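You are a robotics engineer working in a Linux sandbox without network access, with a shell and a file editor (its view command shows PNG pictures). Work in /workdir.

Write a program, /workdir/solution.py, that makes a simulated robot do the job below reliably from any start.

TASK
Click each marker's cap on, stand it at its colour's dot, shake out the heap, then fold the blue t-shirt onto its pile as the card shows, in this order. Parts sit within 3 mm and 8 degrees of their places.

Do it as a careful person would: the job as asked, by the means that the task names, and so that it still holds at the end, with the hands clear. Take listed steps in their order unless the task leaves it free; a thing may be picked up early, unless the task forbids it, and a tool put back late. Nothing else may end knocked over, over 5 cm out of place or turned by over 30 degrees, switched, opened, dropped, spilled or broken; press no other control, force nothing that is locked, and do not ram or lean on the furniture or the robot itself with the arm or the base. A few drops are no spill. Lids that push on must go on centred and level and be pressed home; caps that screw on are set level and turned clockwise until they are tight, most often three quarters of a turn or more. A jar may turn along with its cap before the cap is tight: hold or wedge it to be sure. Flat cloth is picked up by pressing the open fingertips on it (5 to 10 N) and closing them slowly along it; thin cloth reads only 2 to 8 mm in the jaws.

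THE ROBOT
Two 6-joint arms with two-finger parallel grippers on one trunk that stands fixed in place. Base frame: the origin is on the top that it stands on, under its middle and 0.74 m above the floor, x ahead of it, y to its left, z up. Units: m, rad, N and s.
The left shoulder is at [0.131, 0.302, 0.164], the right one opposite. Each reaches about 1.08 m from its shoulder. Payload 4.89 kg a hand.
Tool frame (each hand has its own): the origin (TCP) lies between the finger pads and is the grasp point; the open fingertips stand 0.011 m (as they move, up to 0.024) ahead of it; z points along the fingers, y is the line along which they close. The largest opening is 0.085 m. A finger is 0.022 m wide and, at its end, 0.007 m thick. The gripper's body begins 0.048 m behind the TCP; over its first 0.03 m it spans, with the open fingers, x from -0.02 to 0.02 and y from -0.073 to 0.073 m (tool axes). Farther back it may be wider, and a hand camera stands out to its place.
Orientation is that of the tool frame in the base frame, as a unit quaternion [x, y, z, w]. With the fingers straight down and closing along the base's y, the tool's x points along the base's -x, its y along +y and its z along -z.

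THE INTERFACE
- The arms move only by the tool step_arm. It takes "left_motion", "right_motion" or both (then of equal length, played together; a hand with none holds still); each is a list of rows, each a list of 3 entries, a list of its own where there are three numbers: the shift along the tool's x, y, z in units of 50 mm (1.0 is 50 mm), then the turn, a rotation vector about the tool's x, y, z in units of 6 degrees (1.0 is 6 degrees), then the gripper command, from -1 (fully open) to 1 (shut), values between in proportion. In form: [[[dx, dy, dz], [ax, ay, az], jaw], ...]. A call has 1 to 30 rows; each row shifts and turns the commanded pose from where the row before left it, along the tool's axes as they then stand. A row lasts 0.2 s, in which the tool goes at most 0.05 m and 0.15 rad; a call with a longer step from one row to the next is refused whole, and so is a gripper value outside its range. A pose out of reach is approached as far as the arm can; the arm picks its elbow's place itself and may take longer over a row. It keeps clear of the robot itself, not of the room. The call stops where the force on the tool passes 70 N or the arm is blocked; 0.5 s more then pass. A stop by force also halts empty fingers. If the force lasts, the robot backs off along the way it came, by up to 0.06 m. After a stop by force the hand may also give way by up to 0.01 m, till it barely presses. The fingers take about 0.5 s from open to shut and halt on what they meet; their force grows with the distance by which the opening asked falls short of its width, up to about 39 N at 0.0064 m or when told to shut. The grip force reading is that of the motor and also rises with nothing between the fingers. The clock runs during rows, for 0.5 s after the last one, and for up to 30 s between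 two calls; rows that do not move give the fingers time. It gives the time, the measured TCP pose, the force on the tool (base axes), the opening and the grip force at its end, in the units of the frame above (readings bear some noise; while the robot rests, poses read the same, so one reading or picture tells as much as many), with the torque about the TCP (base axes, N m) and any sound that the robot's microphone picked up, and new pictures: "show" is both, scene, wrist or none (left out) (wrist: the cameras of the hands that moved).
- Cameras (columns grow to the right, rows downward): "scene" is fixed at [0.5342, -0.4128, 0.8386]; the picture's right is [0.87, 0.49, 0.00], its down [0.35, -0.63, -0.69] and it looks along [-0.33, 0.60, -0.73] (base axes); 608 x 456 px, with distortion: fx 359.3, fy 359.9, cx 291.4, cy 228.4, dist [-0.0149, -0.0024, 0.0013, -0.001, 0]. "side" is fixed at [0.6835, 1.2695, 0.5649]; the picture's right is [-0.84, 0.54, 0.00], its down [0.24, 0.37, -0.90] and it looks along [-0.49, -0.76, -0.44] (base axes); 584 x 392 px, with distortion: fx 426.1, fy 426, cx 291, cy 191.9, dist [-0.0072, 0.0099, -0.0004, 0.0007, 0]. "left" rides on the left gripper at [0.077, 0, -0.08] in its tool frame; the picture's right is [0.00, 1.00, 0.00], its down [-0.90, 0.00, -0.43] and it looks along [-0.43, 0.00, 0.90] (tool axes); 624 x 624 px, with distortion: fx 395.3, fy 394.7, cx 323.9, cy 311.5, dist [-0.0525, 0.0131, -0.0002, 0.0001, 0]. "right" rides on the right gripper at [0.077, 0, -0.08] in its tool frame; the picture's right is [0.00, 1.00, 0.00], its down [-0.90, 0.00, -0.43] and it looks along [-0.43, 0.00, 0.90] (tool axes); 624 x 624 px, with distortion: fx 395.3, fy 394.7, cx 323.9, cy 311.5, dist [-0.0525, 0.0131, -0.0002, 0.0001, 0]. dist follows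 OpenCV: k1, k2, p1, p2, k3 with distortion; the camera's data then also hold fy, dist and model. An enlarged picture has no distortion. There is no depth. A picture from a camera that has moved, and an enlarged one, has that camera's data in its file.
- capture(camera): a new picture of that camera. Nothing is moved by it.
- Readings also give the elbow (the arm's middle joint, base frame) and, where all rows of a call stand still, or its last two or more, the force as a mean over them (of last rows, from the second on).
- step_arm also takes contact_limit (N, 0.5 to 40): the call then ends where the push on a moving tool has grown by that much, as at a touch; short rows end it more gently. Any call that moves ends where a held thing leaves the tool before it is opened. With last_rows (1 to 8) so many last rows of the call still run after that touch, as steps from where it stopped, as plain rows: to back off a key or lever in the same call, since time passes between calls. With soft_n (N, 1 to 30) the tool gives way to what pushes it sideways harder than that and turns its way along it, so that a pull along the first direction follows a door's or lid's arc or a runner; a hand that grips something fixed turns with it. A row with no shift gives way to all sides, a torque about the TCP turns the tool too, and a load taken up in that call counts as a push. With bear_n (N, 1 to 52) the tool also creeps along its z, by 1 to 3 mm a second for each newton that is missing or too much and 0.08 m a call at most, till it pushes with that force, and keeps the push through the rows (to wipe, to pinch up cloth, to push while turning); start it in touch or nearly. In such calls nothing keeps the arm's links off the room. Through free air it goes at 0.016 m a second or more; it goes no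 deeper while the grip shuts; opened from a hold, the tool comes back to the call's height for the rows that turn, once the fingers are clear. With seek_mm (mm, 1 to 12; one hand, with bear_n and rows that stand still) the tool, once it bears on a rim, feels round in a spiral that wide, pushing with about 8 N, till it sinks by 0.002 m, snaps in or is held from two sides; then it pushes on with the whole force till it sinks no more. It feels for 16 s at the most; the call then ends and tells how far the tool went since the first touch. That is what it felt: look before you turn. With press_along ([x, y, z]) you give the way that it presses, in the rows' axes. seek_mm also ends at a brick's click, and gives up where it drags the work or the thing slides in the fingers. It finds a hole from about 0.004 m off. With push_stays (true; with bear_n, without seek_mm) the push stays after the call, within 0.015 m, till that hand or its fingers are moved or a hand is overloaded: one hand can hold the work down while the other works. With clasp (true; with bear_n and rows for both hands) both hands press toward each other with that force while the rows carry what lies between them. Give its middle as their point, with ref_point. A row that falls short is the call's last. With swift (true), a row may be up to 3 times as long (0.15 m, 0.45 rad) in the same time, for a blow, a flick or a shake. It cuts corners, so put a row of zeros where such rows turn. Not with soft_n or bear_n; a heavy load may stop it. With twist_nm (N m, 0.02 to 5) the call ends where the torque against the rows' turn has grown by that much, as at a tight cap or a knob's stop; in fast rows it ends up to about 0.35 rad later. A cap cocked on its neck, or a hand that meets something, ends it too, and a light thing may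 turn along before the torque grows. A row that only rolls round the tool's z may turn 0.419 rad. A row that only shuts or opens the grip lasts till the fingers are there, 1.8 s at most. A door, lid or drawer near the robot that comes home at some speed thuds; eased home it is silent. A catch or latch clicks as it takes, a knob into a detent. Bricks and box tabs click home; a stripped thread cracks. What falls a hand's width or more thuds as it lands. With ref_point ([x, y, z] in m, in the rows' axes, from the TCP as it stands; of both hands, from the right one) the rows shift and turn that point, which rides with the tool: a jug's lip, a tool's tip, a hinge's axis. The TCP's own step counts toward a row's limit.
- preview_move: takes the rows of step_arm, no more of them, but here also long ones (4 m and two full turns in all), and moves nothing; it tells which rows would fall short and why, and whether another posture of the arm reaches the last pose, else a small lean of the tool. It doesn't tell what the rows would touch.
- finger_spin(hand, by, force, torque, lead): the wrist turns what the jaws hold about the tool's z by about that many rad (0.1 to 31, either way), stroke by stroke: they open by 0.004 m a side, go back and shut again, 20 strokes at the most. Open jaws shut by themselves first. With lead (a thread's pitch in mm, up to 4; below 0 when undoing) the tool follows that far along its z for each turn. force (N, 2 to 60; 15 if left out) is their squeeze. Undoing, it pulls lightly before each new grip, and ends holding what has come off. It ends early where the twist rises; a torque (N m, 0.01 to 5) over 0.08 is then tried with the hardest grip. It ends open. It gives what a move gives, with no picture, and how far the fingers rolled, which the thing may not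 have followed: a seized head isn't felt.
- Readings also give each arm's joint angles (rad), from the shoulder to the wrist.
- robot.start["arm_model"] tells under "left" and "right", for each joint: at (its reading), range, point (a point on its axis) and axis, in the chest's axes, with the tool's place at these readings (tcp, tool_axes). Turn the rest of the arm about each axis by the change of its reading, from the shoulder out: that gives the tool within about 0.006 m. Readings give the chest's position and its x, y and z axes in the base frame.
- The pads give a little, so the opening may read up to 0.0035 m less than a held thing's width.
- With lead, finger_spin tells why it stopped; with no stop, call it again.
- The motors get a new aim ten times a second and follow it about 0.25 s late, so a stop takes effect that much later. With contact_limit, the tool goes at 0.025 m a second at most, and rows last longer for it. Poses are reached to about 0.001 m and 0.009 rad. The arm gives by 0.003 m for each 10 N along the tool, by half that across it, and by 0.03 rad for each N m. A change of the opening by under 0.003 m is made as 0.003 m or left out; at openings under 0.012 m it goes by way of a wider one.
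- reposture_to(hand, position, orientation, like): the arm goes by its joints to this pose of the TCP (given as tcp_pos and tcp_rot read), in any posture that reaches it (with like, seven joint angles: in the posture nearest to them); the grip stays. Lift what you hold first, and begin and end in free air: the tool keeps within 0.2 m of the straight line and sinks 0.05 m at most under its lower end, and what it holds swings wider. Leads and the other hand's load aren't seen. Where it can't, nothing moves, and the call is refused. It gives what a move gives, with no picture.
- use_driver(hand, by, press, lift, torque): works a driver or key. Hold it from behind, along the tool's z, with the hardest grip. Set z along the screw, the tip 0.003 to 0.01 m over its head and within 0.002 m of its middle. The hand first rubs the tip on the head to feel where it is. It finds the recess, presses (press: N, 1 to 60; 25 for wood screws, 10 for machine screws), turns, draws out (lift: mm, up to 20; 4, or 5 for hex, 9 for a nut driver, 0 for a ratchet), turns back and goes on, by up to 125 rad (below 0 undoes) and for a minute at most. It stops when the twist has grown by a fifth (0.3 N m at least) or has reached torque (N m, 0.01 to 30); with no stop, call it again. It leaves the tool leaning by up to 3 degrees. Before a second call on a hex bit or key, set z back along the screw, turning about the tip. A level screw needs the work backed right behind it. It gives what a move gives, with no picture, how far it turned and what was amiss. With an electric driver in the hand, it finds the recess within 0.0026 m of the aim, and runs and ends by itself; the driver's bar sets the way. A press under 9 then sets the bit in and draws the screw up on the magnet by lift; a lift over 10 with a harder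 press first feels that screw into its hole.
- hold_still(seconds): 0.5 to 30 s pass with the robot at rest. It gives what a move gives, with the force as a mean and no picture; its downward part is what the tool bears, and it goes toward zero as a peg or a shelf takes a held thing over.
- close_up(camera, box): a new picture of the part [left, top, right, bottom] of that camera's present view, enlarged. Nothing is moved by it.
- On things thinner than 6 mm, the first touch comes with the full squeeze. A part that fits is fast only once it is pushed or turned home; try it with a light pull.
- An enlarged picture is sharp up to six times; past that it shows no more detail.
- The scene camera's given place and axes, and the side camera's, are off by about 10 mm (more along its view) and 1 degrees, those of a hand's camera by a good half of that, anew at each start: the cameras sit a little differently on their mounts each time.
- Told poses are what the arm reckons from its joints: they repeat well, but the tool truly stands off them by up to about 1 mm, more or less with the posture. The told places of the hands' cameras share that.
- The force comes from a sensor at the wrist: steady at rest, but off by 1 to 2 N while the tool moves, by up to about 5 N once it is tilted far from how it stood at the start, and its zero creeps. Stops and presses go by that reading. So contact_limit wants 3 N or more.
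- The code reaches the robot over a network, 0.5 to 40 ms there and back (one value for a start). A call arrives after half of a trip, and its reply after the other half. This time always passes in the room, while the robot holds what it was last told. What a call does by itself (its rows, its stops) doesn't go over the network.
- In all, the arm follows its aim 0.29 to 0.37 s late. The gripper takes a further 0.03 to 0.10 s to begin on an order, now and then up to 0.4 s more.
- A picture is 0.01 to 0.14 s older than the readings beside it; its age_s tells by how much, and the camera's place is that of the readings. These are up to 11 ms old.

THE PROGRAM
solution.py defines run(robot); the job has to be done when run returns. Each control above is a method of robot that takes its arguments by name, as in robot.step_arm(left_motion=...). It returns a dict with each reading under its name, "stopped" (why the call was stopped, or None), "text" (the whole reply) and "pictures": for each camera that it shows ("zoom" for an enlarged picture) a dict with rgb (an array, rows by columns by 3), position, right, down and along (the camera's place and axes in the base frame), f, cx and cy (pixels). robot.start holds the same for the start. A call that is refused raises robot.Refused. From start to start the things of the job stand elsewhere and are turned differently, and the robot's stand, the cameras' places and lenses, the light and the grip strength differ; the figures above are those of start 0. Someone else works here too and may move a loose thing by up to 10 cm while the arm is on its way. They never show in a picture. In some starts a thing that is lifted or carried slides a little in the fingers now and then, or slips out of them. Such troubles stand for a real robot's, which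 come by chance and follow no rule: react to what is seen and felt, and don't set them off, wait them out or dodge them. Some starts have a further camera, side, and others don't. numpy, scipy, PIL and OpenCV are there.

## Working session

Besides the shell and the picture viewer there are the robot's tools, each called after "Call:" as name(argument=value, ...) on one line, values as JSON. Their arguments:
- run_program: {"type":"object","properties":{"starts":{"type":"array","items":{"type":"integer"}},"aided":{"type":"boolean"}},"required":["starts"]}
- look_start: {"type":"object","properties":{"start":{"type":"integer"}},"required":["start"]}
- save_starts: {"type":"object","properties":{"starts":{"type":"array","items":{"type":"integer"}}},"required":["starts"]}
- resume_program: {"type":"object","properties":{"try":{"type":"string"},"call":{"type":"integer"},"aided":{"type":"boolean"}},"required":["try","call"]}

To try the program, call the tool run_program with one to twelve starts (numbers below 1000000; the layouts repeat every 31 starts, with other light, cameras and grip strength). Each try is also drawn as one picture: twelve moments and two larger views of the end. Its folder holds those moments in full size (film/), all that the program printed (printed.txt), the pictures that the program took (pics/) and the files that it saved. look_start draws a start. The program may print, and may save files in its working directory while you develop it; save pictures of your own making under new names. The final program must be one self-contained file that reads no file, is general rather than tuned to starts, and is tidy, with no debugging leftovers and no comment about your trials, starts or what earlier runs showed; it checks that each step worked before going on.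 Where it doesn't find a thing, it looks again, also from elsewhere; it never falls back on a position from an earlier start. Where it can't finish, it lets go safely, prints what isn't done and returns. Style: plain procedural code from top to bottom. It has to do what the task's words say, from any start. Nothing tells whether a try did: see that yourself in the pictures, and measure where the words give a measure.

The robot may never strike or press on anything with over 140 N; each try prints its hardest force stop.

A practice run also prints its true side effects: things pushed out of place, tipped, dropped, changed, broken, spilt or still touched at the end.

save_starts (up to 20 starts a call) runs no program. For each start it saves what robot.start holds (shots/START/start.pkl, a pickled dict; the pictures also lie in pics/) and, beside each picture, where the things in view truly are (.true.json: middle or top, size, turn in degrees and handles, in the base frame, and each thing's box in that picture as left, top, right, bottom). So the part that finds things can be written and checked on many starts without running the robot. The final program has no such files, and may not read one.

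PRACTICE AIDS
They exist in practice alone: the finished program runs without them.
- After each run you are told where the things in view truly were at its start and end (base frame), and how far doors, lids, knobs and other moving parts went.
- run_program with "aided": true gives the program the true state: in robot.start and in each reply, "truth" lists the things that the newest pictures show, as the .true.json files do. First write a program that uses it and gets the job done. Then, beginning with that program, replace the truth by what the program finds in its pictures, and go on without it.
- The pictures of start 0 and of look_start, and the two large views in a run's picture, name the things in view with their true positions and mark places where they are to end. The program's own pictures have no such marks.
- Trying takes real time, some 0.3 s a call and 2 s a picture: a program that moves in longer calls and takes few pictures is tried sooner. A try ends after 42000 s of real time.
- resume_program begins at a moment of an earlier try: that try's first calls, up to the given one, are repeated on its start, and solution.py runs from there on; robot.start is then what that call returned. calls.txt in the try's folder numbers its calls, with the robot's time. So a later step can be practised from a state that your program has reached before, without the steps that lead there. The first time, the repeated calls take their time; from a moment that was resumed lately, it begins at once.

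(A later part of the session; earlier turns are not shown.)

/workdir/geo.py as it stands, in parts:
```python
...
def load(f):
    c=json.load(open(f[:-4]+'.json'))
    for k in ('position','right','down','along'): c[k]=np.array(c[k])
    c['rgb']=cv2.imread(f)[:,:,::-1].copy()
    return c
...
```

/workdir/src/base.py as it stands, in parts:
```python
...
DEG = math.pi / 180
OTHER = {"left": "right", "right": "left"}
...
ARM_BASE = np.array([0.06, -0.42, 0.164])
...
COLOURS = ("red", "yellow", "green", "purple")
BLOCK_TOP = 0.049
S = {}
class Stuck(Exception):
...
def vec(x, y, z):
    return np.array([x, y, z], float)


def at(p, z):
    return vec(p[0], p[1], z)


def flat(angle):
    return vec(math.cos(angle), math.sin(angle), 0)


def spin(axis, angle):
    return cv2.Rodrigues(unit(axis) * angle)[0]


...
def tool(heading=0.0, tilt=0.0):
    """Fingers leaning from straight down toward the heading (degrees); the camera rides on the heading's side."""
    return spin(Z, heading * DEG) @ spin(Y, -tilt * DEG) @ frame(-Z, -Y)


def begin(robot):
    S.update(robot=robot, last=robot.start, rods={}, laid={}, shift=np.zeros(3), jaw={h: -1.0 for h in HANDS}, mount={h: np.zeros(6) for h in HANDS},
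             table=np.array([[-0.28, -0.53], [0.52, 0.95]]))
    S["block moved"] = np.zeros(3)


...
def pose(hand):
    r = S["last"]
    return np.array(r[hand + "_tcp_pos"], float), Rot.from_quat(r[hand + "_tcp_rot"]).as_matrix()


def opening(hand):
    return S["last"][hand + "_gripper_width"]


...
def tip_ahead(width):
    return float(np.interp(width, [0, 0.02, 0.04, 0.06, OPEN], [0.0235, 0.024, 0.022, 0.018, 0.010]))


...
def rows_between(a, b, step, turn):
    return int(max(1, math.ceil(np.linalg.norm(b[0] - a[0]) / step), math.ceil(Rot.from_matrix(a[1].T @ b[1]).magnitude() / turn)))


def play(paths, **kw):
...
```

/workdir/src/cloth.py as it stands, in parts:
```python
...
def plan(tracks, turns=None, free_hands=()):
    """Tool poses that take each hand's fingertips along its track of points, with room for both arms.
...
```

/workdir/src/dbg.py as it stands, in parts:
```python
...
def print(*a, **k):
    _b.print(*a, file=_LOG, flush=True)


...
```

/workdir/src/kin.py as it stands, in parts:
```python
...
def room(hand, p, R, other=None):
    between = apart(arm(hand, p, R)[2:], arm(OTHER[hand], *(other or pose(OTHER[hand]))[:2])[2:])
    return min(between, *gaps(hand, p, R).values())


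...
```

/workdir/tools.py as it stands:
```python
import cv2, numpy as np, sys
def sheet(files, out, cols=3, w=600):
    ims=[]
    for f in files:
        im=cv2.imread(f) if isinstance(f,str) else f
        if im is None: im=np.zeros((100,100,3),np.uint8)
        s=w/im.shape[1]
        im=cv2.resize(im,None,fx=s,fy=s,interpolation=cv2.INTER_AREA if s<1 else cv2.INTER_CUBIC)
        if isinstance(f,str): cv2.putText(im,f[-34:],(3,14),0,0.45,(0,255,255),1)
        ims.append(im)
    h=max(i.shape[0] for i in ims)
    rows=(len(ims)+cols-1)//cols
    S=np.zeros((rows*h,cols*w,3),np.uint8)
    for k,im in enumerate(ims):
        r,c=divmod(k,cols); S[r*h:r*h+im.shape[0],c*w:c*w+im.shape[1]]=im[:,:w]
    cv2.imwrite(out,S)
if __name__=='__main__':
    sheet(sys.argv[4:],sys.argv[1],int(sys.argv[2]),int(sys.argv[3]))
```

```bash
cd /workdir && python3 vis.py 4 400 'runs/013_*/v*_diag.pkl' 'runs/013_*/v*_side.pkl' && cat runs/013_start32/log.txt | cut -c1-220 | tail -42
```

```text
{'bear': 0, 'close': 1}
   truth heap [[0.037, 0.877, -0.038], [0.029, 0.954, -0.039], [0.152, 0.96, -0.039], [-0.028, 0.905, -0.037]] [0.116, 1.041, -0.038] 0.17 0.088
heap point [-0.021  0.874]
[hover] t=35.3 wall=35 | l [-0.022, 0.873, 0.063] F[-0.1, 0.1, 0.5] w0.0403 | r [0.42, -0.019, 0.298] F[0.5, -1.3, -1.2] w0.0851
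[pressed] t=36.8 wall=47 | l [-0.022, 0.877, -0.014] F[-0.6, 1.6, 12.1] w0.0414 | r [0.42, -0.019, 0.298] F[0.2, -1.3, -1.3] w0.0851
[pinch left [-0.022  0.877 -0.035] tilt 0 heading 200] t=38.4 wall=72 | l [-0.022, 0.877, -0.012] F[-1.1, 6.5, 25.6] w0.0065 | r [0.42, -0.02, 0.298] F[0.4, -1.2, -1.3] w0.0851
[hang] t=44.9 wall=163 | l [0.357, 0.392, 0.687] F[-0.4, 0.5, -1.1] w0.0049 | r [0.42, -0.019, 0.298] F[0.5, -1.1, -1.3] w0.0851
[shaken] t=47.9 wall=204 | l [0.357, 0.392, 0.687] F[-0.3, 0.1, -1.0] w0.0049 | r [0.42, -0.019, 0.298] F[0.1, -0.8, -1.4] w0.0851
   truth hang [[0.371, 0.325, 0.415], [0.427, 0.352, 0.237], [0.362, 0.431, 0.232], [0.334, 0.367, 0.629]] [0.332, 0.402, 0.422] 0.1 0.676
hang length 0.43108413911306775
[laid] t=55.5 wall=311 | l [0.254, 0.685, 0.124] F[0.0, -0.1, -0.1] w0.0049 | r [0.29, -0.019, 0.379] F[1.8, -2.1, 0.6] w0.0851
   truth tail [[0.225, 0.46, 0.004], [0.48, 0.358, 0.002], [0.399, 0.353, 0.004], [0.229, 0.674, 0.074]] [0.311, 0.499, 0.009] 0.32 0.114
tail point [0.478 0.371]
[hover] t=59.7 wall=405 | l [0.254, 0.685, 0.124] F[0.3, -0.1, 0.0] w0.0049 | r [0.478, 0.371, 0.103] F[0.1, -0.2, 0.0] w0.0403
[pressed] t=61.2 wall=436 | l [0.254, 0.685, 0.124] F[0.7, -0.1, 0.0] w0.0049 | r [0.478, 0.371, 0.025] F[-0.1, -0.9, 8.7] w0.0407
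[pinch right [0.477 0.372 0.003] tilt 0 heading 100] t=62.8 wall=466 | l [0.254, 0.685, 0.124] F[0.4, -0.1, -0.1] w0.0049 | r [0.477, 0.372, 0.027] F[-3.0, -1.2, 15.8] w0.0030
[up] t=66.1 wall=528 | l [0.541, 0.701, 0.372] F[-0.3, 0.1, -0.1] w0.0049 | r [0.561, 0.324, 0.367] F[0.9, -1.4, -2.3] w0.0030
stopped: stopped in row 11 (right hand): the force on the tool changed by as much as was asked; the commanded pose now lies on the row's line, as far along as the tool got
[taut] t=69.0 wall=580 | l [0.539, 0.743, 0.373] F[-0.3, -1.4, -0.2] w0.0049 | r [0.562, 0.282, 0.366] F[1.1, 0.5, -1.4] w0.0030
span 0.4551349583827039
[shaken] t=71.7 wall=629 | l [0.54, 0.737, 0.373] F[0.0, -1.0, -0.7] w0.0049 | r [0.562, 0.287, 0.367] F[1.0, -0.2, -1.9] w0.0030
   truth diag_hang [[0.528, 0.543, 0.171], [0.559, 0.301, 0.345], [0.584, 0.456, 0.03], [0.534, 0.7, 0.303]] [0.557, 0.716, 0.107] 0.13 0.365
[laid] t=76.0 wall=708 | l [0.049, 0.63, 0.05] F[-1.0, 0.4, -0.7] w0.0049 | r [0.331, 0.291, 0.048] F[-0.5, 0.2, -0.1] w0.0030
   truth diag [[0.304, 0.581, 0.002], [0.33, 0.282, 0.002], [0.49, 0.618, 0.009], [0.086, 0.603, 0.001]] [0.249, 0.764, 0.002] 0.66 0.039
[looked] t=80.5 wall=726 | l [0.3, 0.567, 0.57] F[-0.7, -0.1, -0.8] w0.0847 | r [0.42, -0.019, 0.301] F[1.1, -0.7, -1.5] w0.0851
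side points [0.326 0.291] [0.479 0.613] 0.3568529299872848
[hover] t=83.8 wall=728 | l [0.479, 0.614, 0.102] F[-0.2, 0.3, 0.5] w0.0395 | r [0.328, 0.291, 0.102] F[-0.1, -0.9, -0.3] w0.0399
[pressed] t=85.3 wall=735 | l [0.48, 0.614, 0.024] F[-0.2, 0.2, 7.4] w0.0399 | r [0.326, 0.292, 0.024] F[-0.2, -1.2, 5.8] w0.0399
[pinch right [0.326 0.292 0.002] tilt 0 heading 100 left [0.48  0.615 0.002] tilt 0 heading 260] t=86.9 wall=752 | l [0.48, 0.615, 0.026] F[-2.2, 0.9, 14.0] w0.0023 | r [0.326, 0.292, 0.026] F[-1.0, -0.5, 10.3] w0.0030
[up] t=90.0 wall=784 | l [0.54, 0.7, 0.417] F[0.2, 0.2, -0.1] w0.0023 | r [0.562, 0.338, 0.419] F[0.9, -1.4, -1.8] w0.0030
[shaken] t=92.0 wall=803 | l [0.539, 0.7, 0.417] F[0.3, 0.1, -0.8] w0.0023 | r [0.562, 0.338, 0.419] F[1.3, -1.4, -1.7] w0.0030
[laid] t=96.5 wall=848 | l [0.057, 0.572, 0.051] F[-0.4, -0.5, -1.9] w0.0023 | r [0.219, 0.251, 0.048] F[-0.5, 0.0, -0.3] w0.0030
   truth side [[0.506, 0.258, 0.002], [0.222, 0.234, 0.012], [0.044, 0.555, 0.012], [0.543, 0.645, -0.029]] [0.278, 0.699, 0.002] 0.93 0.031
[looked] t=103.3 wall=885 | l [0.301, 0.565, 0.569] F[-0.5, 0.0, -0.5] w0.0851 | r [0.419, -0.02, 0.3] F[0.6, -1.1, -1.1] w0.0847
```

View /workdir/tmp/a.png

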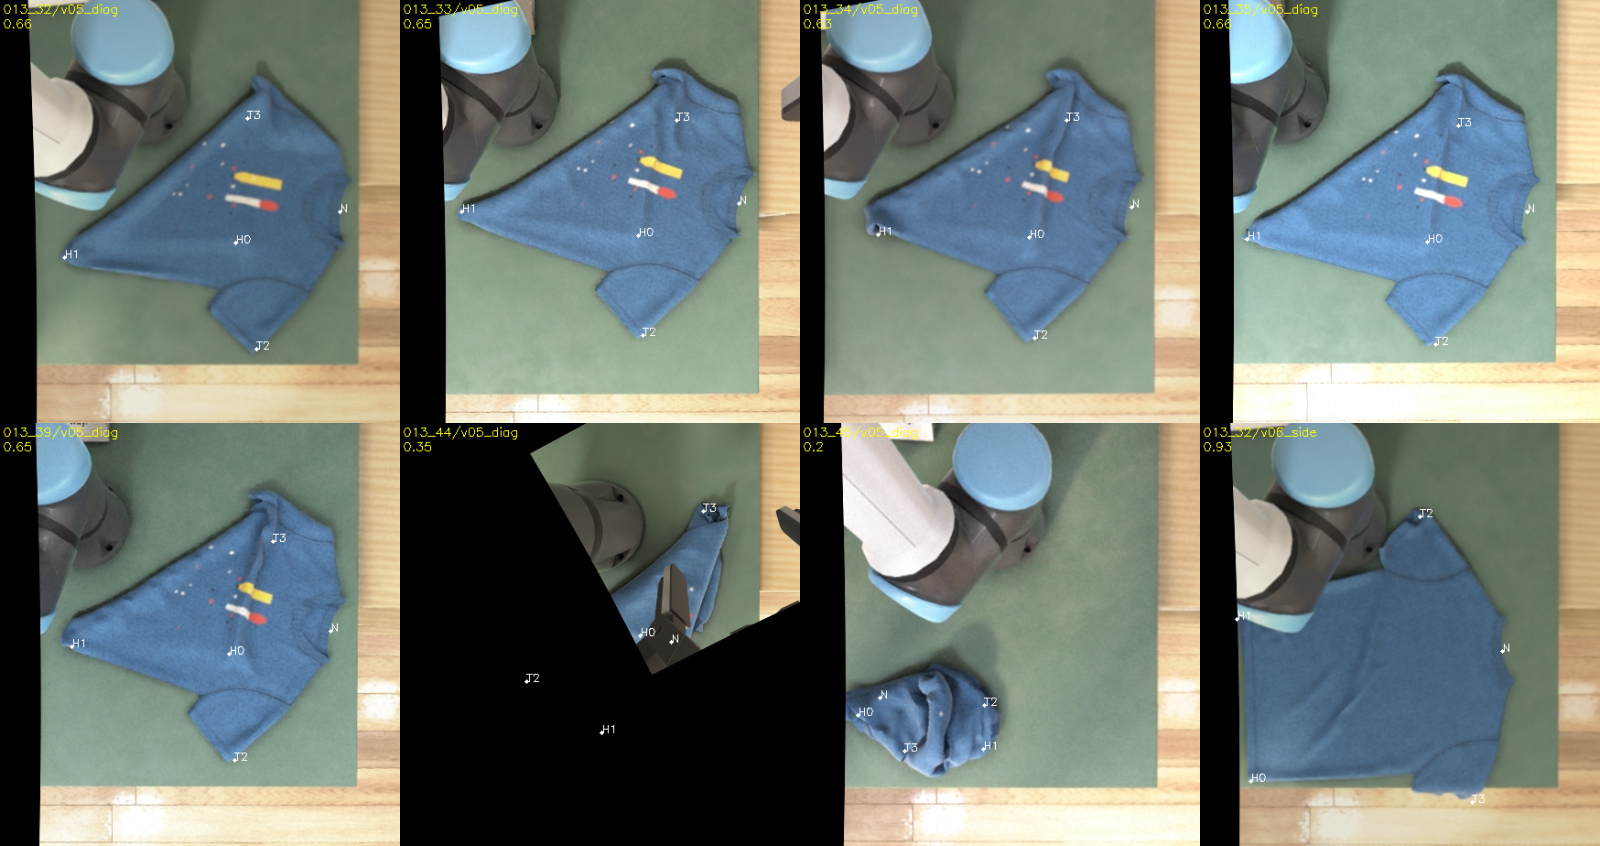

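```bash
cd /workdir && cat geo.py | head -70; cat runs/013_start32/calls.txt | tail -22 | cut -c1-150; python3 -c "
import json
for t in json.load(open('shots/0/pics/000_scene.true.json'))['things']:
    if 'shirt' in t['name']: print(json.dumps(t)[:700])"
```

```text
import json, numpy as np, cv2
def load(f):
    c=json.load(open(f[:-4]+'.json'))
    for k in ('position','right','down','along'): c[k]=np.array(c[k])
    c['rgb']=cv2.imread(f)[:,:,::-1].copy()
    return c
def KD(c):
    return np.array([[c['f'],0,c['cx']],[0,c.get('fy',c['f']),c['cy']],[0,0,1.]]),np.array(c.get('dist',np.zeros(5)),float)
def ray(c,uv):
    K,D=KD(c); n=cv2.undistortPoints(np.array(uv,float).reshape(-1,1,2),K,D).reshape(-1,2)
    return n[:,:1]*c['right']+n[:,1:]*c['down']+c['along']
def onz(c,uv,z):
    d=ray(c,uv); return c['position']+d*((z-c['position'][2])/d[:,2:])
def proj(c,P):
    K,D=KD(c); P=np.array(P,float).reshape(-1,3)-c['position']
    Q=P@np.array([c['right'],c['down'],c['along']]).T
    uv=cv2.projectPoints(Q,np.zeros(3),np.zeros(3),K,D)[0].reshape(-1,2)
    uv[(Q[:,2]<0.01)|(np.hypot(Q[:,0],Q[:,1])>1.6*Q[:,2])]=-1000
    return uv
def ortho(c,x0,x1,y0,y1,z=0,res=0.002,grid=0.1):
    xs=np.arange(x0,x1,res); ys=np.arange(y0,y1,res)
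    P=np.stack(np.meshgrid(xs,ys,[z],indexing='ij'),-1).reshape(-1,3)
    uv=proj(c,P).reshape(len(xs),len(ys),2).astype(np.float32)
    im=cv2.remap(c['rgb'],uv[...,0],uv[...,1],cv2.INTER_LINEAR)[:,:,::-1].copy()
    if grid:
        for x in np.arange(np.ceil(x0/grid),x1/grid)*grid:
            r=int(round((x-x0)/res)); im[min(r,len(xs)-1),::3]=255; cv2.putText(im,f'{x:.2f}',(0,r),0,0.35,(0,255,255),1)
        for y in np.arange(np.ceil(y0/grid),y1/grid)*grid:
            r=int(round((y-y0)/res)); im[::3,min(r,len(ys)-1)]=255; cv2.putText(im,f'{y:.2f}',(r,10),0,0.35,(0,255,255),1)
    return im
36 59.7 s step_arm
37 61.2 s step_arm
38 62.8 s step_arm
39 66.1 s step_arm
40 69.0 s step_arm
41 69.8 s step_arm
42 71.7 s step_arm
43 71.8 s capture
44 76.0 s step_arm
45 77.5 s step_arm
46 80.5 s step_arm
47 80.5 s capture
48 83.8 s step_arm
49 85.3 s step_arm
50 86.9 s step_arm
51 90.0 s step_arm
52 92.0 s step_arm
53 96.5 s step_arm
54 98.0 s step_arm
55 100.4 s step_arm
56 103.3 s step_arm
57 103.3 s capture
{"name": "blue t-shirt", "centre": [0.051, 0.949, -0.005], "corners": [[0.144, 0.902, -0.034], [0.132, 1.038, -0.033], [-0.025, 1.003, -0.03], [-0.037, 0.855, -0.036]], "top_z": 0.088, "own_corners": [[0.031, 0.87, -0.038], [0.028, 0.948, -0.039], [0.151, 0.946, -0.039], [-0.032, 0.903, -0.037]], "lies_open": 0.17, "neck": [0.12, 1.029, -0.038], "box": [314, 107, 364, 137]}
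{"name": "folded blue t-shirt", "centre": [0.35, 0.081, 0.04], "size": [0.215, 0.244, 0.021], "yaw": 91.0, "tilt": 0, "foot_top_z": [0.03, 0.05], "box": [264, 268, 369, 345]}
{"name": "folded blue t-shirt", "centre": [0.342, 0.076, 0.019], "size": [0.215, 0.244, 0.021], "yaw": 89.0, "tilt": 0, "foot_top_z": [0.007, 0.031], "box": [260, 273, 342, 351]}
```

```bash
cd /workdir && cat > feas.py <<'EOF'
import sys, pickle, numpy as np, time
G={}
exec(''.join(open('src/'+f).read() for f in ['base.py','kin.py','cam.py','rods.py','markers.py','cloth.py']),G)
globals().update(G)
np.set_printoptions(precision=3,suppress=True,linewidth=200)
class R_: start=pickle.load(open('shots/0/start.pkl','rb'))
def world(dx,dy,slide):
    begin(R_); sh=vec(dx,dy,0)
    S['shift']=sh; S['table']=np.array([[-0.33,-0.63],[0.52,0.80]])+sh[:2]
    S['block moved']=vec(0,-slide,0)
    for k,c in enumerate(COLOURS):
        S['rods'][c,'standing']=dict(kind='standing',colour=c,length=0.142,centre=vec(0.1192,0.048+0.04*k-slide,0.088)+sh,axis=Z)
def test(name,tracks,turns=None):
    t=time.time()
    try: P=plan(tracks,turns,tracks)
    except Stuck: return f'{name}: NO'
    free=min(room(h,*P[h][k],P[OTHER[h]][k]) for h in P for k in range(len(P[h])))
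    return f'{name}: {free:.3f} '+' '.join(f"{h[0]} h{math.atan2(-P[h][0][1][0,1],P[h][0][1][1,1])/DEG+180:.0f} t{[round(math.acos(min(1,-q[1][2,2]))/DEG) for q in P[h]]}" for h in P)+f' ({time.time()-t:.1f}s)'
if __name__=='__main__':
  for dx,dy,slide,O,ang in [(0,0,0,(0.35,0.29),102),(0,0.1,0.09,(0.35,0.39),104),(0.05,0.05,0.025,(0.40,0.34),102),(0,-0.1,0,(0.335,0.20),96)]:
    world(dx,dy,slide); print(dx,dy)
    U=flat(ang*DEG); W=np.cross(U,Z); P=lambda u,w,z=0: at(O,z)+u*U+w*W
    for s in (-1,1):
        print('  ',test(f'side{s}',{'right':[P(.015,s*.155),P(.015,s*.1,.05),P(.015,s*.045,.01),P(.015,s*.045,.08)],'left':[P(.36,s*.26),P(.36,s*.1,.13),P(.36,-s*.06,.01),P(.36,-s*.06,.08)]}))
    for s in (-1,1):
      for drag in (0.27,0.31):
        tr=lambda w:[P(.015,w),P(-0.03,w,.12),P(0.24-drag-0.13,w,0.19),P(0.24-drag+0.08,w,0.19),P(.46-drag,w,0.02),P(.46-drag,w,0.09)]
        print('  ',test(f'half right={s} drag {drag}',{'right':tr(s*.085),'left':tr(-s*.085)}))
      pile=vec(0.35+dx,0.081+dy,0.05)
      for v in (-1,1):
        tr=lambda w,y:[P(.45-0.29,w),P(.45-0.29,w,0.3),pile+vec(0.15,y,0.24),pile+vec(0.03,y,0.12),pile+vec(-0.11,y,0.015),pile+vec(-0.11,y,0.09)]
        turn=[0,0]+[(180-ang) if s<0 else -ang]*4
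        if v>0: print('  ',test(f'flip right={s}',{'right':tr(s*.085,-0.085),'left':tr(-s*.085,0.085)}))
EOF
python3 feas.py
```

```text
0 0
   side-1: 0.020 r h180 t[0, 0, 0, 0] l h320 t[42, 42, 42, 42] (0.5s)
   side1: 0.028 r h180 t[0, 0, 0, 0] l h180 t[0, 0, 0, 0] (0.2s)
   half right=-1 drag 0.27: 0.016 r h140 t[0, 0, 0, 0, 42, 42] l h180 t[30, 30, 30, 30, 30, 30] (0.6s)
   half right=-1 drag 0.31: 0.015 r h140 t[0, 0, 0, 0, 30, 30] l h180 t[30, 30, 30, 30, 30, 30] (0.6s)
   flip right=-1: 0.013 r h140 t[30, 30, 0, 0, 0, 0] l h180 t[30, 30, 30, 30, 30, 30] (0.4s)
   half right=1 drag 0.27: 0.010 r h120 t[30, 30, 30, 30, 30, 30] l h160 t[15, 0, 0, 0, 15, 15] (0.4s)
   half right=1 drag 0.31: 0.021 r h120 t[30, 30, 30, 30, 30, 30] l h160 t[15, 0, 0, 0, 15, 15] (0.4s)
   flip right=1: 0.010 r h80 t[30, 30, 30, 30, 30, 30] l h220 t[30, 15, 0, 0, 0, 0] (0.4s)
0 0.1
   side-1: NO
   side1: 0.038 r h120 t[30, 15, 0, 15] l h180 t[0, 0, 0, 0] (0.2s)
   half right=-1 drag 0.27: 0.011 r h140 t[30, 0, 0, 30, 42, 52] l h180 t[30, 30, 30, 30, 30, 30] (0.5s)
   half right=-1 drag 0.31: 0.011 r h140 t[30, 0, 0, 15, 42, 42] l h180 t[30, 30, 30, 30, 30, 30] (0.5s)
   flip right=-1: 0.009 r h140 t[30, 62, 0, 0, 0, 0] l h180 t[30, 30, 30, 30, 30, 30] (0.4s)
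   half right=1 drag 0.27: NO
   half right=1 drag 0.31: 0.014 r h100 t[30, 30, 30, 30, 42, 42] l h180 t[15, 0, 0, 0, 15, 15] (0.3s)
   flip right=1: 0.018 r h100 t[42, 62, 30, 30, 30, 30] l h180 t[15, 15, 0, 0, 0, 0] (0.3s)
0.05 0.05
   side-1: 0.012 r h160 t[42, 42, 42, 42] l h220 t[15, 0, 0, 0] (0.4s)
   side1: 0.038 r h100 t[15, 15, 0, 0] l h180 t[0, 0, 0, 0] (0.2s)
   half right=-1 drag 0.27: 0.010 r h120 t[0, 0, 0, 15, 30, 30] l h200 t[30, 30, 30, 30, 30, 30] (0.5s)
   half right=-1 drag 0.31: 0.017 r h100 t[30, 30, 30, 30, 42, 42] l h180 t[0, 0, 0, 0, 0, 0] (0.5s)
   flip right=-1: 0.009 r h140 t[15, 52, 0, 0, 0, 0] l h180 t[30, 30, 30, 30, 30, 30] (0.5s)
   half right=1 drag 0.27: 0.013 r h80 t[30, 30, 30, 30, 42, 42] l h180 t[0, 0, 0, 0, 0, 0] (0.4s)
   half right=1 drag 0.31: 0.010 r h80 t[30, 30, 30, 30, 30, 30] l h180 t[0, 0, 0, 0, 0, 0] (0.4s)
   flip right=1: 0.008 r h80 t[30, 52, 30, 30, 30, 30] l h160 t[15, 0, 0, 0, 0, 0] (0.3s)
0 -0.1
   side-1: 0.021 r h180 t[30, 30, 30, 30] l h240 t[42, 15, 0, 0] (0.4s)
   side1: 0.032 r h180 t[0, 0, 0, 0] l h180 t[0, 0, 15, 0] (0.2s)
   half right=-1 drag 0.27: 0.008 r h120 t[0, 0, 0, 0, 30, 15] l h180 t[30, 30, 30, 30, 30, 30] (0.5s)
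   half right=-1 drag 0.31: 0.019 r h100 t[30, 30, 30, 30, 30, 30] l h180 t[0, 0, 0, 0, 0, 0] (0.5s)
   flip right=-1: 0.016 r h100 t[30, 30, 30, 30, 30, 30] l h160 t[0, 0, 0, 0, 0, 0] (0.5s)
   half right=1 drag 0.27: 0.009 r h140 t[30, 30, 30, 30, 30, 30] l h140 t[0, 0, 0, 0, 15, 0] (0.5s)
   half right=1 drag 0.31: 0.017 r h160 t[30, 30, 30, 30, 30, 30] l h160 t[0, 0, 0, 0, 15, 15] (0.6s)
   flip right=1: 0.017 r h120 t[30, 30, 30, 30, 30, 30] l h160 t[15, 0, 0, 0, 0, 0] (0.4s)
```

```bash
cd /workdir && python3 vis.py 6 270 'runs/013_start3[1235]/v*2_hang.pkl' 'runs/013_start4[45]/v*2_hang.pkl' 'runs/013_start3[1235]/v*_tail.pkl' 'runs/013_start4[45]/v*_tail.pkl' 'runs/013_start3[1235]/v*_heap.pkl' 'runs/013_start4[45]/v*_heap.pkl'
```

```text
(no output)
```

View /workdir/tmp/a.png

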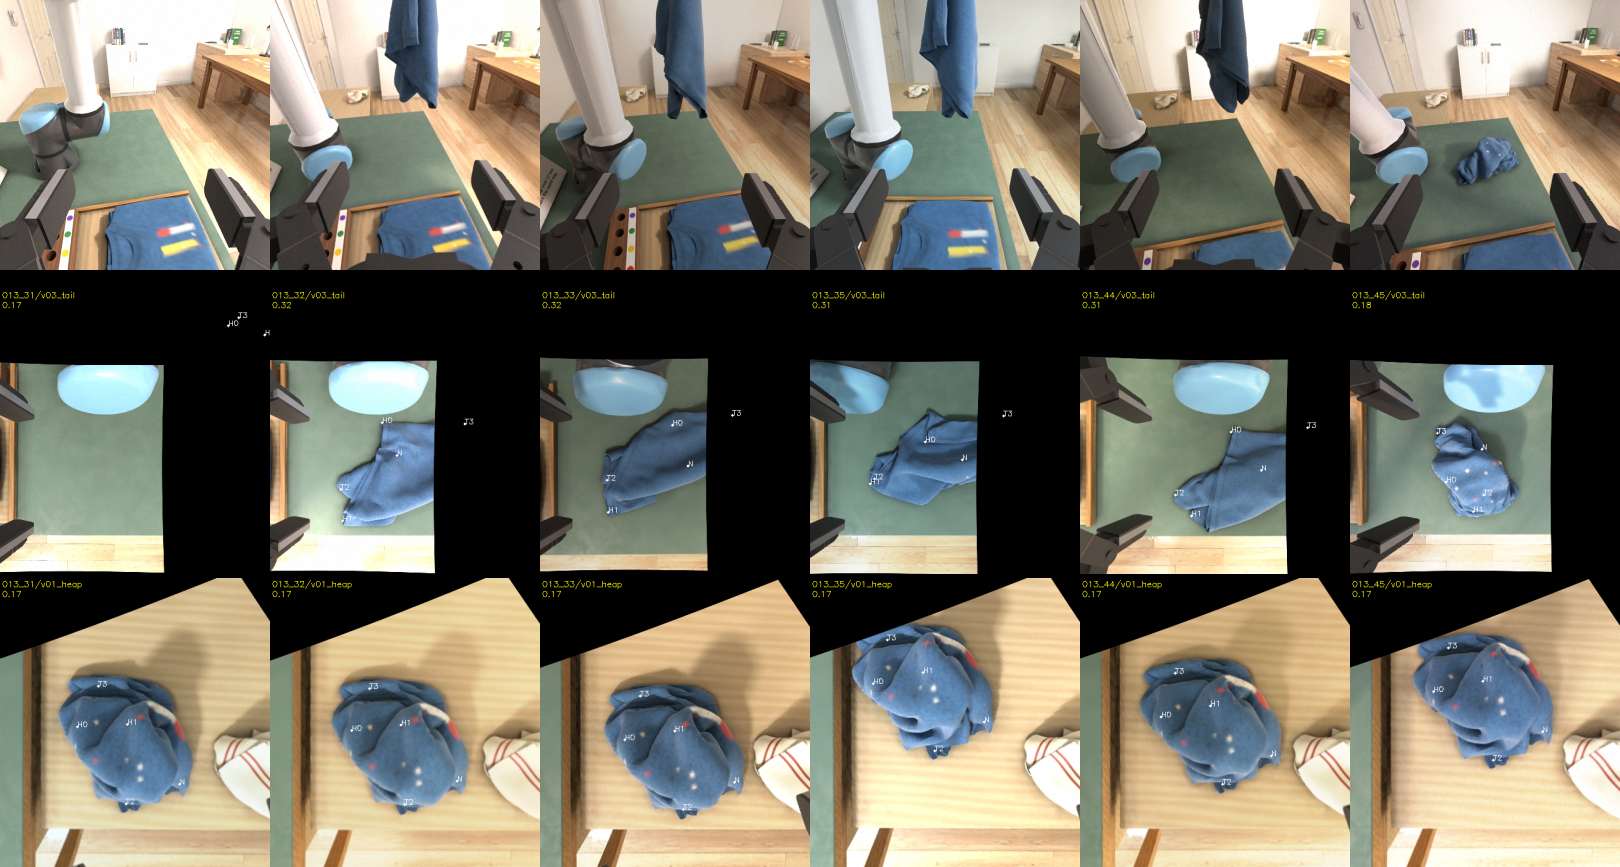

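```bash
cd /workdir && cat > feas2.py <<'EOF'
from feas import *
H=np.array([(0,0),(0,0.17),(0.07,0.171),(0.14,0.172),(0.21,0.173),(0.28,0.175),(0.268,0.21),(0.359,0.274),(0.438,0.152),(0.473,0.074),(0.486,0.06)])
def fits(O,ang,dx,dy):
    U=flat(ang*DEG); W=np.cross(U,Z)
    pts=np.vstack([at(O,0)+H[:,:1]*U+s*H[:,1:]*W for s in (1,-1)])
    dense=np.vstack([np.linspace(a,b,6) for a,b in zip(pts[11:],pts[12:])])
    return dict(base=np.hypot(dense[:,0]-.06,dense[:,1]-.42).min()-0.075, front=0.52+dx-pts[:,0].max(), far=0.8+dy-pts[:,1].max(), board=pts[:,1].min()-0.213-dy)
for dx,dy,slide in [(0,0.1,0.09),(0,0,0),(0,-0.1,0)]:
    world(dx,dy,slide); print(dx,dy)
    for ang in (92,98,104,110,118,126):
      for oy in (0.25,0.28,0.31,0.34):
        U=flat(ang*DEG); W=np.cross(U,Z)
        O=(0.52+dx-0.006-0.17*W[0],oy+dy)
        f=fits(O,ang,dx,dy)
        if f['base']<-0.005 or f['front']<-0.045 or f['far']<-0.01 or f['board']<0.0: continue
        P=lambda u,w,z=0: at(O,z)+u*U+w*W
        out=[]
        for s in (-1,1):
            out.append(test(f's{s}',{'right':[P(.015,s*.155),P(.015,s*.1,.05),P(.015,s*.045,.01),P(.015,s*.045,.08)],'left':[P(.355,s*.26),P(.355,s*.1,.13),P(.355,-s*.06,.01),P(.355,-s*.06,.08)]})[:-7])
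        print(ang,np.round(O,3),*[f'{k} {v:.3f}' for k,v in f.items()],*out)
EOF
python3 feas2.py
```

```text
0 0.1
104 [0.349 0.38 ] base 0.024 front -0.008 far 0.034 board 0.026 s-1: 0.006 r h160 t[42, 42, 42, 42] l h0 t[42, 42, 42, 42] s1: 0.034 r h80 t[15, 15, 0, 0] l h180 t[0, 0, 0, 0]
104 [0.349 0.41 ] base 0.032 front -0.008 far 0.004 board 0.056  s1: 0.034 r h100 t[30, 15, 15, 15] l h180 t[0, 0, 0, 0]
110 [0.354 0.38 ] base 0.016 front 0.006 far 0.043 board 0.009 s-1: 0.005 r h200 t[42, 30, 15, 15] l h0 t[42, 42, 42, 42] s1: 0.025 r h120 t[30, 15, 0, 0] l h180 t[0, 0, 0, 0]
110 [0.354 0.41 ] base 0.027 front 0.006 far 0.013 board 0.039 s-1: 0.008 r h160 t[42, 42, 42, 42] l h20 t[42, 42, 42, 42] s1: 0.029 r h80 t[30, 15, 15, 15] l h180 t[0, 0, 0, 0]
118 [0.364 0.41 ] base 0.016 front 0.006 far 0.032 board 0.017 s-1: 0.010 r h160 t[42, 42, 42, 42] l h340 t[30, 30, 30, 30] s1: 0.033 r h80 t[30, 30, 15, 15] l h180 t[0, 0, 0, 0]
118 [0.364 0.44 ] base 0.031 front 0.006 far 0.002 board 0.047 s-1: 0.020 r h160 t[42, 42, 42, 42] l h20 t[42, 42, 42, 42] s1: 0.016 r h80 t[42, 30, 15, 15] l h180 t[0, 0, 0, 0]
126 [0.376 0.44 ] base 0.020 front 0.006 far 0.009 board 0.027 s-1: 0.013 r h100 t[30, 30, 30, 30] l h0 t[42, 30, 30, 30] s1: 0.019 r h80 t[42, 30, 15, 30] l h180 t[0, 0, 0, 0]
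0 0
104 [0.349 0.28 ] base -0.003 front -0.008 far 0.034 board 0.026 s-1: 0.018 r h180 t[0, 0, 0, 0] l h300 t[42, 42, 42, 42] s1: 0.020 r h180 t[0, 0, 0, 0] l h180 t[0, 0, 15, 0]
104 [0.349 0.31 ] base 0.006 front -0.008 far 0.004 board 0.056 s-1: 0.014 r h200 t[0, 0, 0, 0] l h320 t[42, 42, 42, 42] s1: 0.017 r h180 t[0, 0, 0, 0] l h180 t[0, 0, 0, 0]
0 -0.1
```

```bash
cd /workdir && cp src/kin.py src/kin_v1.py && cat > src/kin.py <<'EOF'


FIXED = np.array([[[0.085, -0.217, 0], [0.485, 0.213, 0.009]], [[0.083, -0.217, 0], [0.487, -0.206, 0.021]], [[0.083, 0.202, 0], [0.487, 0.213, 0.021]],
                  [[0.093, 0.023, 0], [0.161, 0.193, BLOCK_TOP]], [[0.22, -0.032, 0], [0.475, 0.19, 0.052]]])
LINKS = [(0.066, 3), (0.055, 8), (0.064, 4), (0.046, 9), (0.046, 4), (0.046, 4), (0.044, 6), (0.028, 2)]
ARM_RADII = np.repeat(*zip(*LINKS))


def dot(a, b):
    return (a * b).sum(-1, keepdims=True)


def arm(hand, p, R):
    """The arm's posture for tool poses: its last joint's angle, its margin to the joint limits, and the middles of spheres that cover it."""
    mirror = vec(1, 1 if hand == "right" else -1, 1)
    x, z, p = R[..., 0] * mirror, R[..., 2] * mirror, p * mirror
    wrist = p - 0.242 * z
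    to_x, to_y = dot(wrist - ARM_BASE, X), dot(wrist - ARM_BASE, Y)
    swing = np.arctan2(to_y, to_x) - np.arcsin(np.minimum(1.0, 0.134 / np.hypot(to_x, to_y)))
    out, side = np.cos(swing) * X + np.sin(swing) * Y, np.cos(swing) * Y - np.sin(swing) * X
    link = np.cross(z, side)
    link = link / np.sqrt(dot(link, link) + 1e-12)
    knuckle = wrist - 0.1 * link
    far, high = dot(knuckle - ARM_BASE, out), dot(knuckle - ARM_BASE, Z)
    bend = np.arccos(np.clip((far ** 2 + high ** 2 - 0.425 ** 2 - 0.392 ** 2) / (2 * 0.425 * 0.392), -1, 1))
    lift = np.arctan2(far, high) - np.arctan2(0.392 * np.sin(bend), 0.425 + 0.392 * np.cos(bend))
    pitch = lift + bend + np.arctan2(dot(link, Z), dot(link, out))
    roll = np.arctan2(dot(x, np.cross(link, z)), -dot(x, link))
    margins = [bend - 0.3, 2.8 - bend, lift + 1.6, pitch + 1.1, 4.7 - pitch, np.arccos(np.minimum(np.abs(dot(z, side)), 1)) - 0.3, 3.0 - np.abs(roll)]
    elbow = ARM_BASE + 0.425 * (np.sin(lift) * out + np.cos(lift) * Z)
    links = [(ARM_BASE + 0.06 * side, ARM_BASE + 0.16 * side), (ARM_BASE + 0.138 * side, elbow + 0.138 * side), (elbow, elbow + 0.15 * side),
             (elbow, knuckle - 0.127 * side), (knuckle - 0.147 * side, knuckle), (knuckle - 0.02 * link, wrist), (wrist - 0.02 * z, wrist + 0.152 * z),
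             (p + 0.05 * x - 0.10 * z, p + 0.08 * x - 0.09 * z)]
    middles = np.concatenate([np.linspace(a, b, n, axis=-2) for (a, b), (_, n) in zip(links, LINKS)], axis=-2) * mirror
    return roll[..., 0] * mirror[1], np.min(margins, axis=0)[..., 0], middles


def hand_balls(p, R, width):
    """Spheres that cover the fingers, the gripper's body and its camera."""
    tip, half = tip_ahead(width), width / 2
    finger = [(x * (0.011 - r), half + r, tip - back, r) for back, r in [(0.0036, 0.0036), (0.011, 0.004), (0.02, 0.006), (0.032, 0.008)] for x in (-1, 0, 1)]
    finger += [(0, half + 0.016, tip - 0.05, 0.014), (0, 0.04 + 0.3 * half, -0.055, 0.02), (0, 0.02, -0.07, 0.022)]
    balls = np.array(finger + [(x, -y, z, r) for x, y, z, r in finger] + [(0, 0, -0.11, 0.044), (0, 0, -0.16, 0.044), (0.08, 0, -0.09, 0.028), (0.05, 0, -0.10, 0.025)])
    return p[..., None, :] + balls[:, :3] @ np.swapaxes(R, -1, -2), balls[:, 3]


def boxes():
    placed = FIXED + S["shift"]
    placed[3] += S["block moved"]
    return placed


def clutter(centres, radii, but=(), tall=False):
    """How far these spheres keep from the table and from what is on it, or only from the tall things."""
    x, y, z = np.moveaxis(centres, -1, 0)
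    outside = np.maximum(boxes()[:, 0] - centres[..., None, :], centres[..., None, :] - boxes()[:, 1])
    far = [(np.linalg.norm(np.maximum(outside, 0), axis=-1) + np.minimum(outside.max(-1), 0)).min(-1)]
    if not tall:
        far += [z + 0.04 * (y > S["table"][1, 1] + radii), np.hypot(x, y) - np.where(z < 0.14, 0.056, 0.03), np.hypot(x - ARM_BASE[0], np.abs(y) + ARM_BASE[1]) - 0.08]
    for key, rod in S["rods"].items():
        if key not in but and (rod["kind"] == "standing" or not tall):
            reach = rod["length"] / 2 - 0.005
            along = np.clip(dot(centres - rod["centre"], rod["axis"]), -reach, reach + 0.03 * (rod["kind"] == "marker"))
            far.append(np.linalg.norm(centres - rod["centre"] - along * rod["axis"], axis=-1) - 0.01)
    return (np.min(far, axis=0) - radii).min(-1)


def apart(c, d, r=ARM_RADII, s=ARM_RADII):
    """The gap between two sets of spheres."""
    squares = dot(c, c) + np.swapaxes(dot(d, d), -1, -2) - 2 * c @ np.swapaxes(d, -1, -2)
    return (np.sqrt(np.maximum(squares, 0)) - r[:, None] - s).min((-1, -2))


def gaps(margin, c):
    """How far an arm keeps from its limits, the walls, the table, the things on it, itself and the robot's fixed parts."""
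    (x, y, z), r, (low, high) = np.moveaxis(c, -1, 0), ARM_RADII, S["table"]
    bases = np.hypot(np.hypot(x - ARM_BASE[0], np.abs(y) + ARM_BASE[1]), np.maximum(z - 0.17, 0)) - r - 0.07
    around = np.min([x - low[0], y - low[1], z + 0.04 * (y > high[1] + r), np.hypot(x, y) - np.where(z - r / 2 < 0.12, 0.055, 0.028)], axis=0) - r
    return np.min([margin / 2, around.min(-1), bases[..., 20:].min(-1), clutter(c, r, tall=True), apart(c[..., 24:, :], c[..., :11, :], r[24:], r[:11])], axis=0)


def room(hand, p, R, other=None):
    _, margin, c = arm(hand, p, R)
    return np.minimum(gaps(margin, c), apart(c, arm(OTHER[hand], *(other or pose(OTHER[hand]))[:2])[2]) - 0.01)


def stacked(poses):
    return np.array([q[0] for q in poses]), np.array([q[1] for q in poses])


def sweep(hand, a, b, n):
    """n poses from a to b on a straight line; the tool rolls the way round that its last joint allows."""
    (p, R), (q, Q) = a[:2], b[:2]
    first, last = arm(hand, p, R)[0], arm(hand, q, Q)[0]
    lean = np.cross(R[:, 2], Q[:, 2])
    angle = math.atan2(np.linalg.norm(lean), R[:, 2] @ Q[:, 2])
    parts = np.arange(1, n + 1) / n
    poses = [(p + (q - p) * t, spin(lean, angle * t) @ R) for t in parts]
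    rolls = first + (last - first) * parts - arm(hand, *stacked(poses))[0]
    return [(place, axes @ spin(Z, roll), *b[2:]) for (place, axes), roll in zip(poses, rolls)]


def route(hand, stops):
    """Rows through the stops, short enough for the tool's speed."""
    path, now = [], pose(hand)
    for stop in stops:
        n = rows_between(now, stop, 0.048, 0.14)
        while True:
            leg = sweep(hand, now, stop, n)
            if all(rows_between(a, b, 0.049, 0.148) == 1 for a, b in zip([now] + leg, leg)) or n > 90:
                break
            n += max(1, n // 4)
        path, now = path + leg, stop
    return path


def leeway(hand, poses, other=None):
    """For each pose, the room that the arm has and how far the hand keeps from the things on the table."""
    p, R = stacked(poses)
    return np.minimum(room(hand, p, R, other), clutter(*hand_balls(p, R, max(opening(hand), *poses[-1][2:], 0))))


def travel(hand, p, R, *width, high=0.0):
    """Through free air to a pose: straight if there is room, else by the roomiest way round."""
    start, goal = pose(hand), (np.array(p, float), R, *width)
    sign = 1 if hand == "left" else -1
    enough = min(0.015, leeway(hand, [start, goal]).min() - 0.003)
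    best = (-np.inf, None)
    for detour, up in itertools.product([None, (0.42, 0.2), (0.45, 0.42), (0.42, 0.0), (0.38, 0.7), (0.15, 0.75)], (0, 0.06, 0.14)):
        z = high + up
        first = [(at(start[0], z), start[1])] if start[0][2] < z - 0.002 else []
        last = [(at(p, z), R, *width), goal] if p[2] < z - 0.002 else [goal]
        middle = [(vec(detour[0], detour[1] * sign, max(high, start[0][2], p[2]) + up), tool(180, 0))] if detour else []
        path = route(hand, first + middle + last)
        best = max(best, (leeway(hand, path).min(), path), key=lambda b: b[0])
        if best[0] >= enough:
            break
    if best[0] < enough - 0.012:
        raise Stuck(f"the {hand} arm finds no free way")
    return play({hand: best[1]})
EOF
python3 - <<'EOF'
import numpy as np, time, pickle
A={};B={}
exec(open('src/base.py').read()+open('src/kin_v1.py').read(),A)
exec(open('src/base.py').read()+open('src/kin.py').read(),B)
class R_: start=pickle.load(open('shots/0/start.pkl','rb'))
for G in (A,B): G['begin'](R_)
rng=np.random.default_rng(0)
P=rng.uniform([0.1,-0.3,0.05],[0.5,0.7,0.4],(200,3)); R=np.array([A['tool'](h,t) for h,t in rng.uniform([0,0],[360,50],(200,2))])
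for h in ('left','right'):
    t=time.time(); a=np.array([A['room'](h,p,r) for p,r in zip(P,R)]); t1=time.time(); b=B['room'](h,P,R); t2=time.time(); c=np.array([B['room'](h,p,r) for p,r in zip(P,R)])
    print(abs(a-b).max(),abs(a-c).max(),t1-t,t2-t1,time.time()-t2)
EOF
grep -n "" runs/014_start56/log.txt | cut -c1-170 | sed -n '28,60p'; tail -12 runs/014_start56/printed.txt | cut -c1-300
```

```text
2.824407374646398e-13 2.824407374646398e-13 0.1181936264038086 0.011112689971923828 0.11370587348937988
5.095507349395234e-13 5.095507349395234e-13 0.11841058731079102 0.008907794952392578 0.11117720603942871
28:stopped: stopped in row 13 (right hand): the force on the tool changed by as much as was asked; the commanded pose now lies on the row's line, as far along as the tool
29:[touch] t=136.1 wall=164 | l [0.329, -0.144, 0.098] F[-2.5, 1.4, -0.1] w0.0187 | r [0.35, -0.233, 0.097] F[-1.2, -2.9, 0.7] w0.0179
30:short by 0.0015176132924265286
31:   ## step_arm heard: snap 
32:PUSH yellow 43.1 6/-4N 2.0 9/-7N 1.9 13/-10N 1.9 16/-14N 1.7 20/-18N 1.6 24/-22N 1.7 28/-26N 1.4 31/-28N 0.6SNAP
33:[laid] t=157.2 wall=193 | l [0.451, -0.252, 0.035] F[-0.2, -0.1, 1.3] w0.0187 | r [0.471, -0.489, 0.1] F[-0.2, 0.8, -0.1] w0.0351
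34:pick right green cap moved [-0.003  0.002  0.   ] z [ 0.  0. -1.] x [0.449 0.894 0.   ] 0.0345
35:[lifted] t=174.1 wall=209 | l [0.481, 0.329, 0.1] F[-0.1, -0.2, -0.5] w0.0333 | r [0.242, -0.238, 0.085] F[0.2, 0.3, -0.2] w0.0185
36:mouth 1 1.00/0.88/0.458 1.00/0.56/0.426 1.00/0.50/0.391 1.00/0.44/0.357 1.00/0.38/0.362 0.94/0.31/0.377 0.83/0.31/0.410 0.67/0.31/0.423 0.53/0.19/0.392
37:pick left green marker moved [-0. -0.  0.] z [ 0.  0. -1.] x [-0.003  1.     0.   ] 0.0345
38:[lifted] t=187.5 wall=227 | l [0.286, -0.252, 0.085] F[0.1, 0.1, -0.7] w0.0187 | r [0.47, -0.491, 0.1] F[-0.2, 0.5, 0.3] w0.0185
39:meeting 0.03156627699219387 [-0. -1.  0.] [ 0.643  0.003 -0.766] [-0.643  0.006 -0.766]
40:stopped: stopped in row 13 (right hand): the force on the tool changed by as much as was asked; the commanded pose now lies on the row's line, as far along as the tool
41:[touch] t=202.0 wall=247 | l [0.328, -0.145, 0.098] F[-1.8, 0.4, 0.6] w0.0187 | r [0.35, -0.232, 0.097] F[-2.4, -2.1, -0.9] w0.0185
42:short by 0.0009416958922106312
43:   ## step_arm heard: snap 
44:PUSH green 43.5 4/-2N 1.8 8/-7N 1.4 12/-10N 1.6 16/-14N 1.3 20/-18N 1.2 23/-21N 1.1 26/-24N 0.4SNAP
45:[laid] t=225.0 wall=279 | l [0.286, -0.251, 0.035] F[0.5, 0.3, 0.5] w0.0187 | r [0.471, -0.49, 0.099] F[-0.1, 0.4, 0.2] w0.0351
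46:STUCK the purple cap can't be reached
47:room -0.06872103386904183 -0.08302981928571573
48:   ## step_arm right hand out of reach, approached as far as the arm can: row 16 (row 16: the arm would meet the robot's body; short by 0.005 m and 0.017 rad) [[-0.001
49:   ## step_arm right hand out of reach, approached as far as the arm can: row 1 (row 1: the arm would meet the robot's body; short by 0.01 m and 0.035 rad) [[-0.001, 0
50:[at block] t=240.8 wall=293 | l [-0.001, 0.798, 0.301] F[0.5, -0.3, -0.3] w0.0333 | r [0.27, -0.265, 0.1] F[1.1, -0.3, 0.0] w0.0853
51:[gripped] t=241.8 wall=293 | l [-0.001, 0.798, 0.301] F[0.7, -0.4, -0.2] w0.0333 | r [0.27, -0.265, 0.1] F[0.9, -0.3, 0.1] w0.0640
52:   ## step_arm right hand out of reach, approached as far as the arm can: row 1 (row 1: the arm would meet the robot's body; short by 0.005 m and 0.035 rad) [[-0.001, 
53:   ## step_arm right hand out of reach, approached as far as the arm can: row 2 (row 2: the arm would meet the robot's body; short by 0.005 m and 0.035 rad) [[-0.001, 
54:[slid] t=243.8 wall=295 | l [-0.001, 0.798, 0.301] F[0.7, -0.4, -0.3] w0.0333 | r [0.269, -0.261, 0.099] F[1.4, -0.3, 0.2] w0.0640
55:   ## step_arm right hand out of reach, approached as far as the arm can: row 4 (row 4: the arm would meet the robot's body; short by 0.009 m and 0.14 rad) [[-0.001, 0
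```

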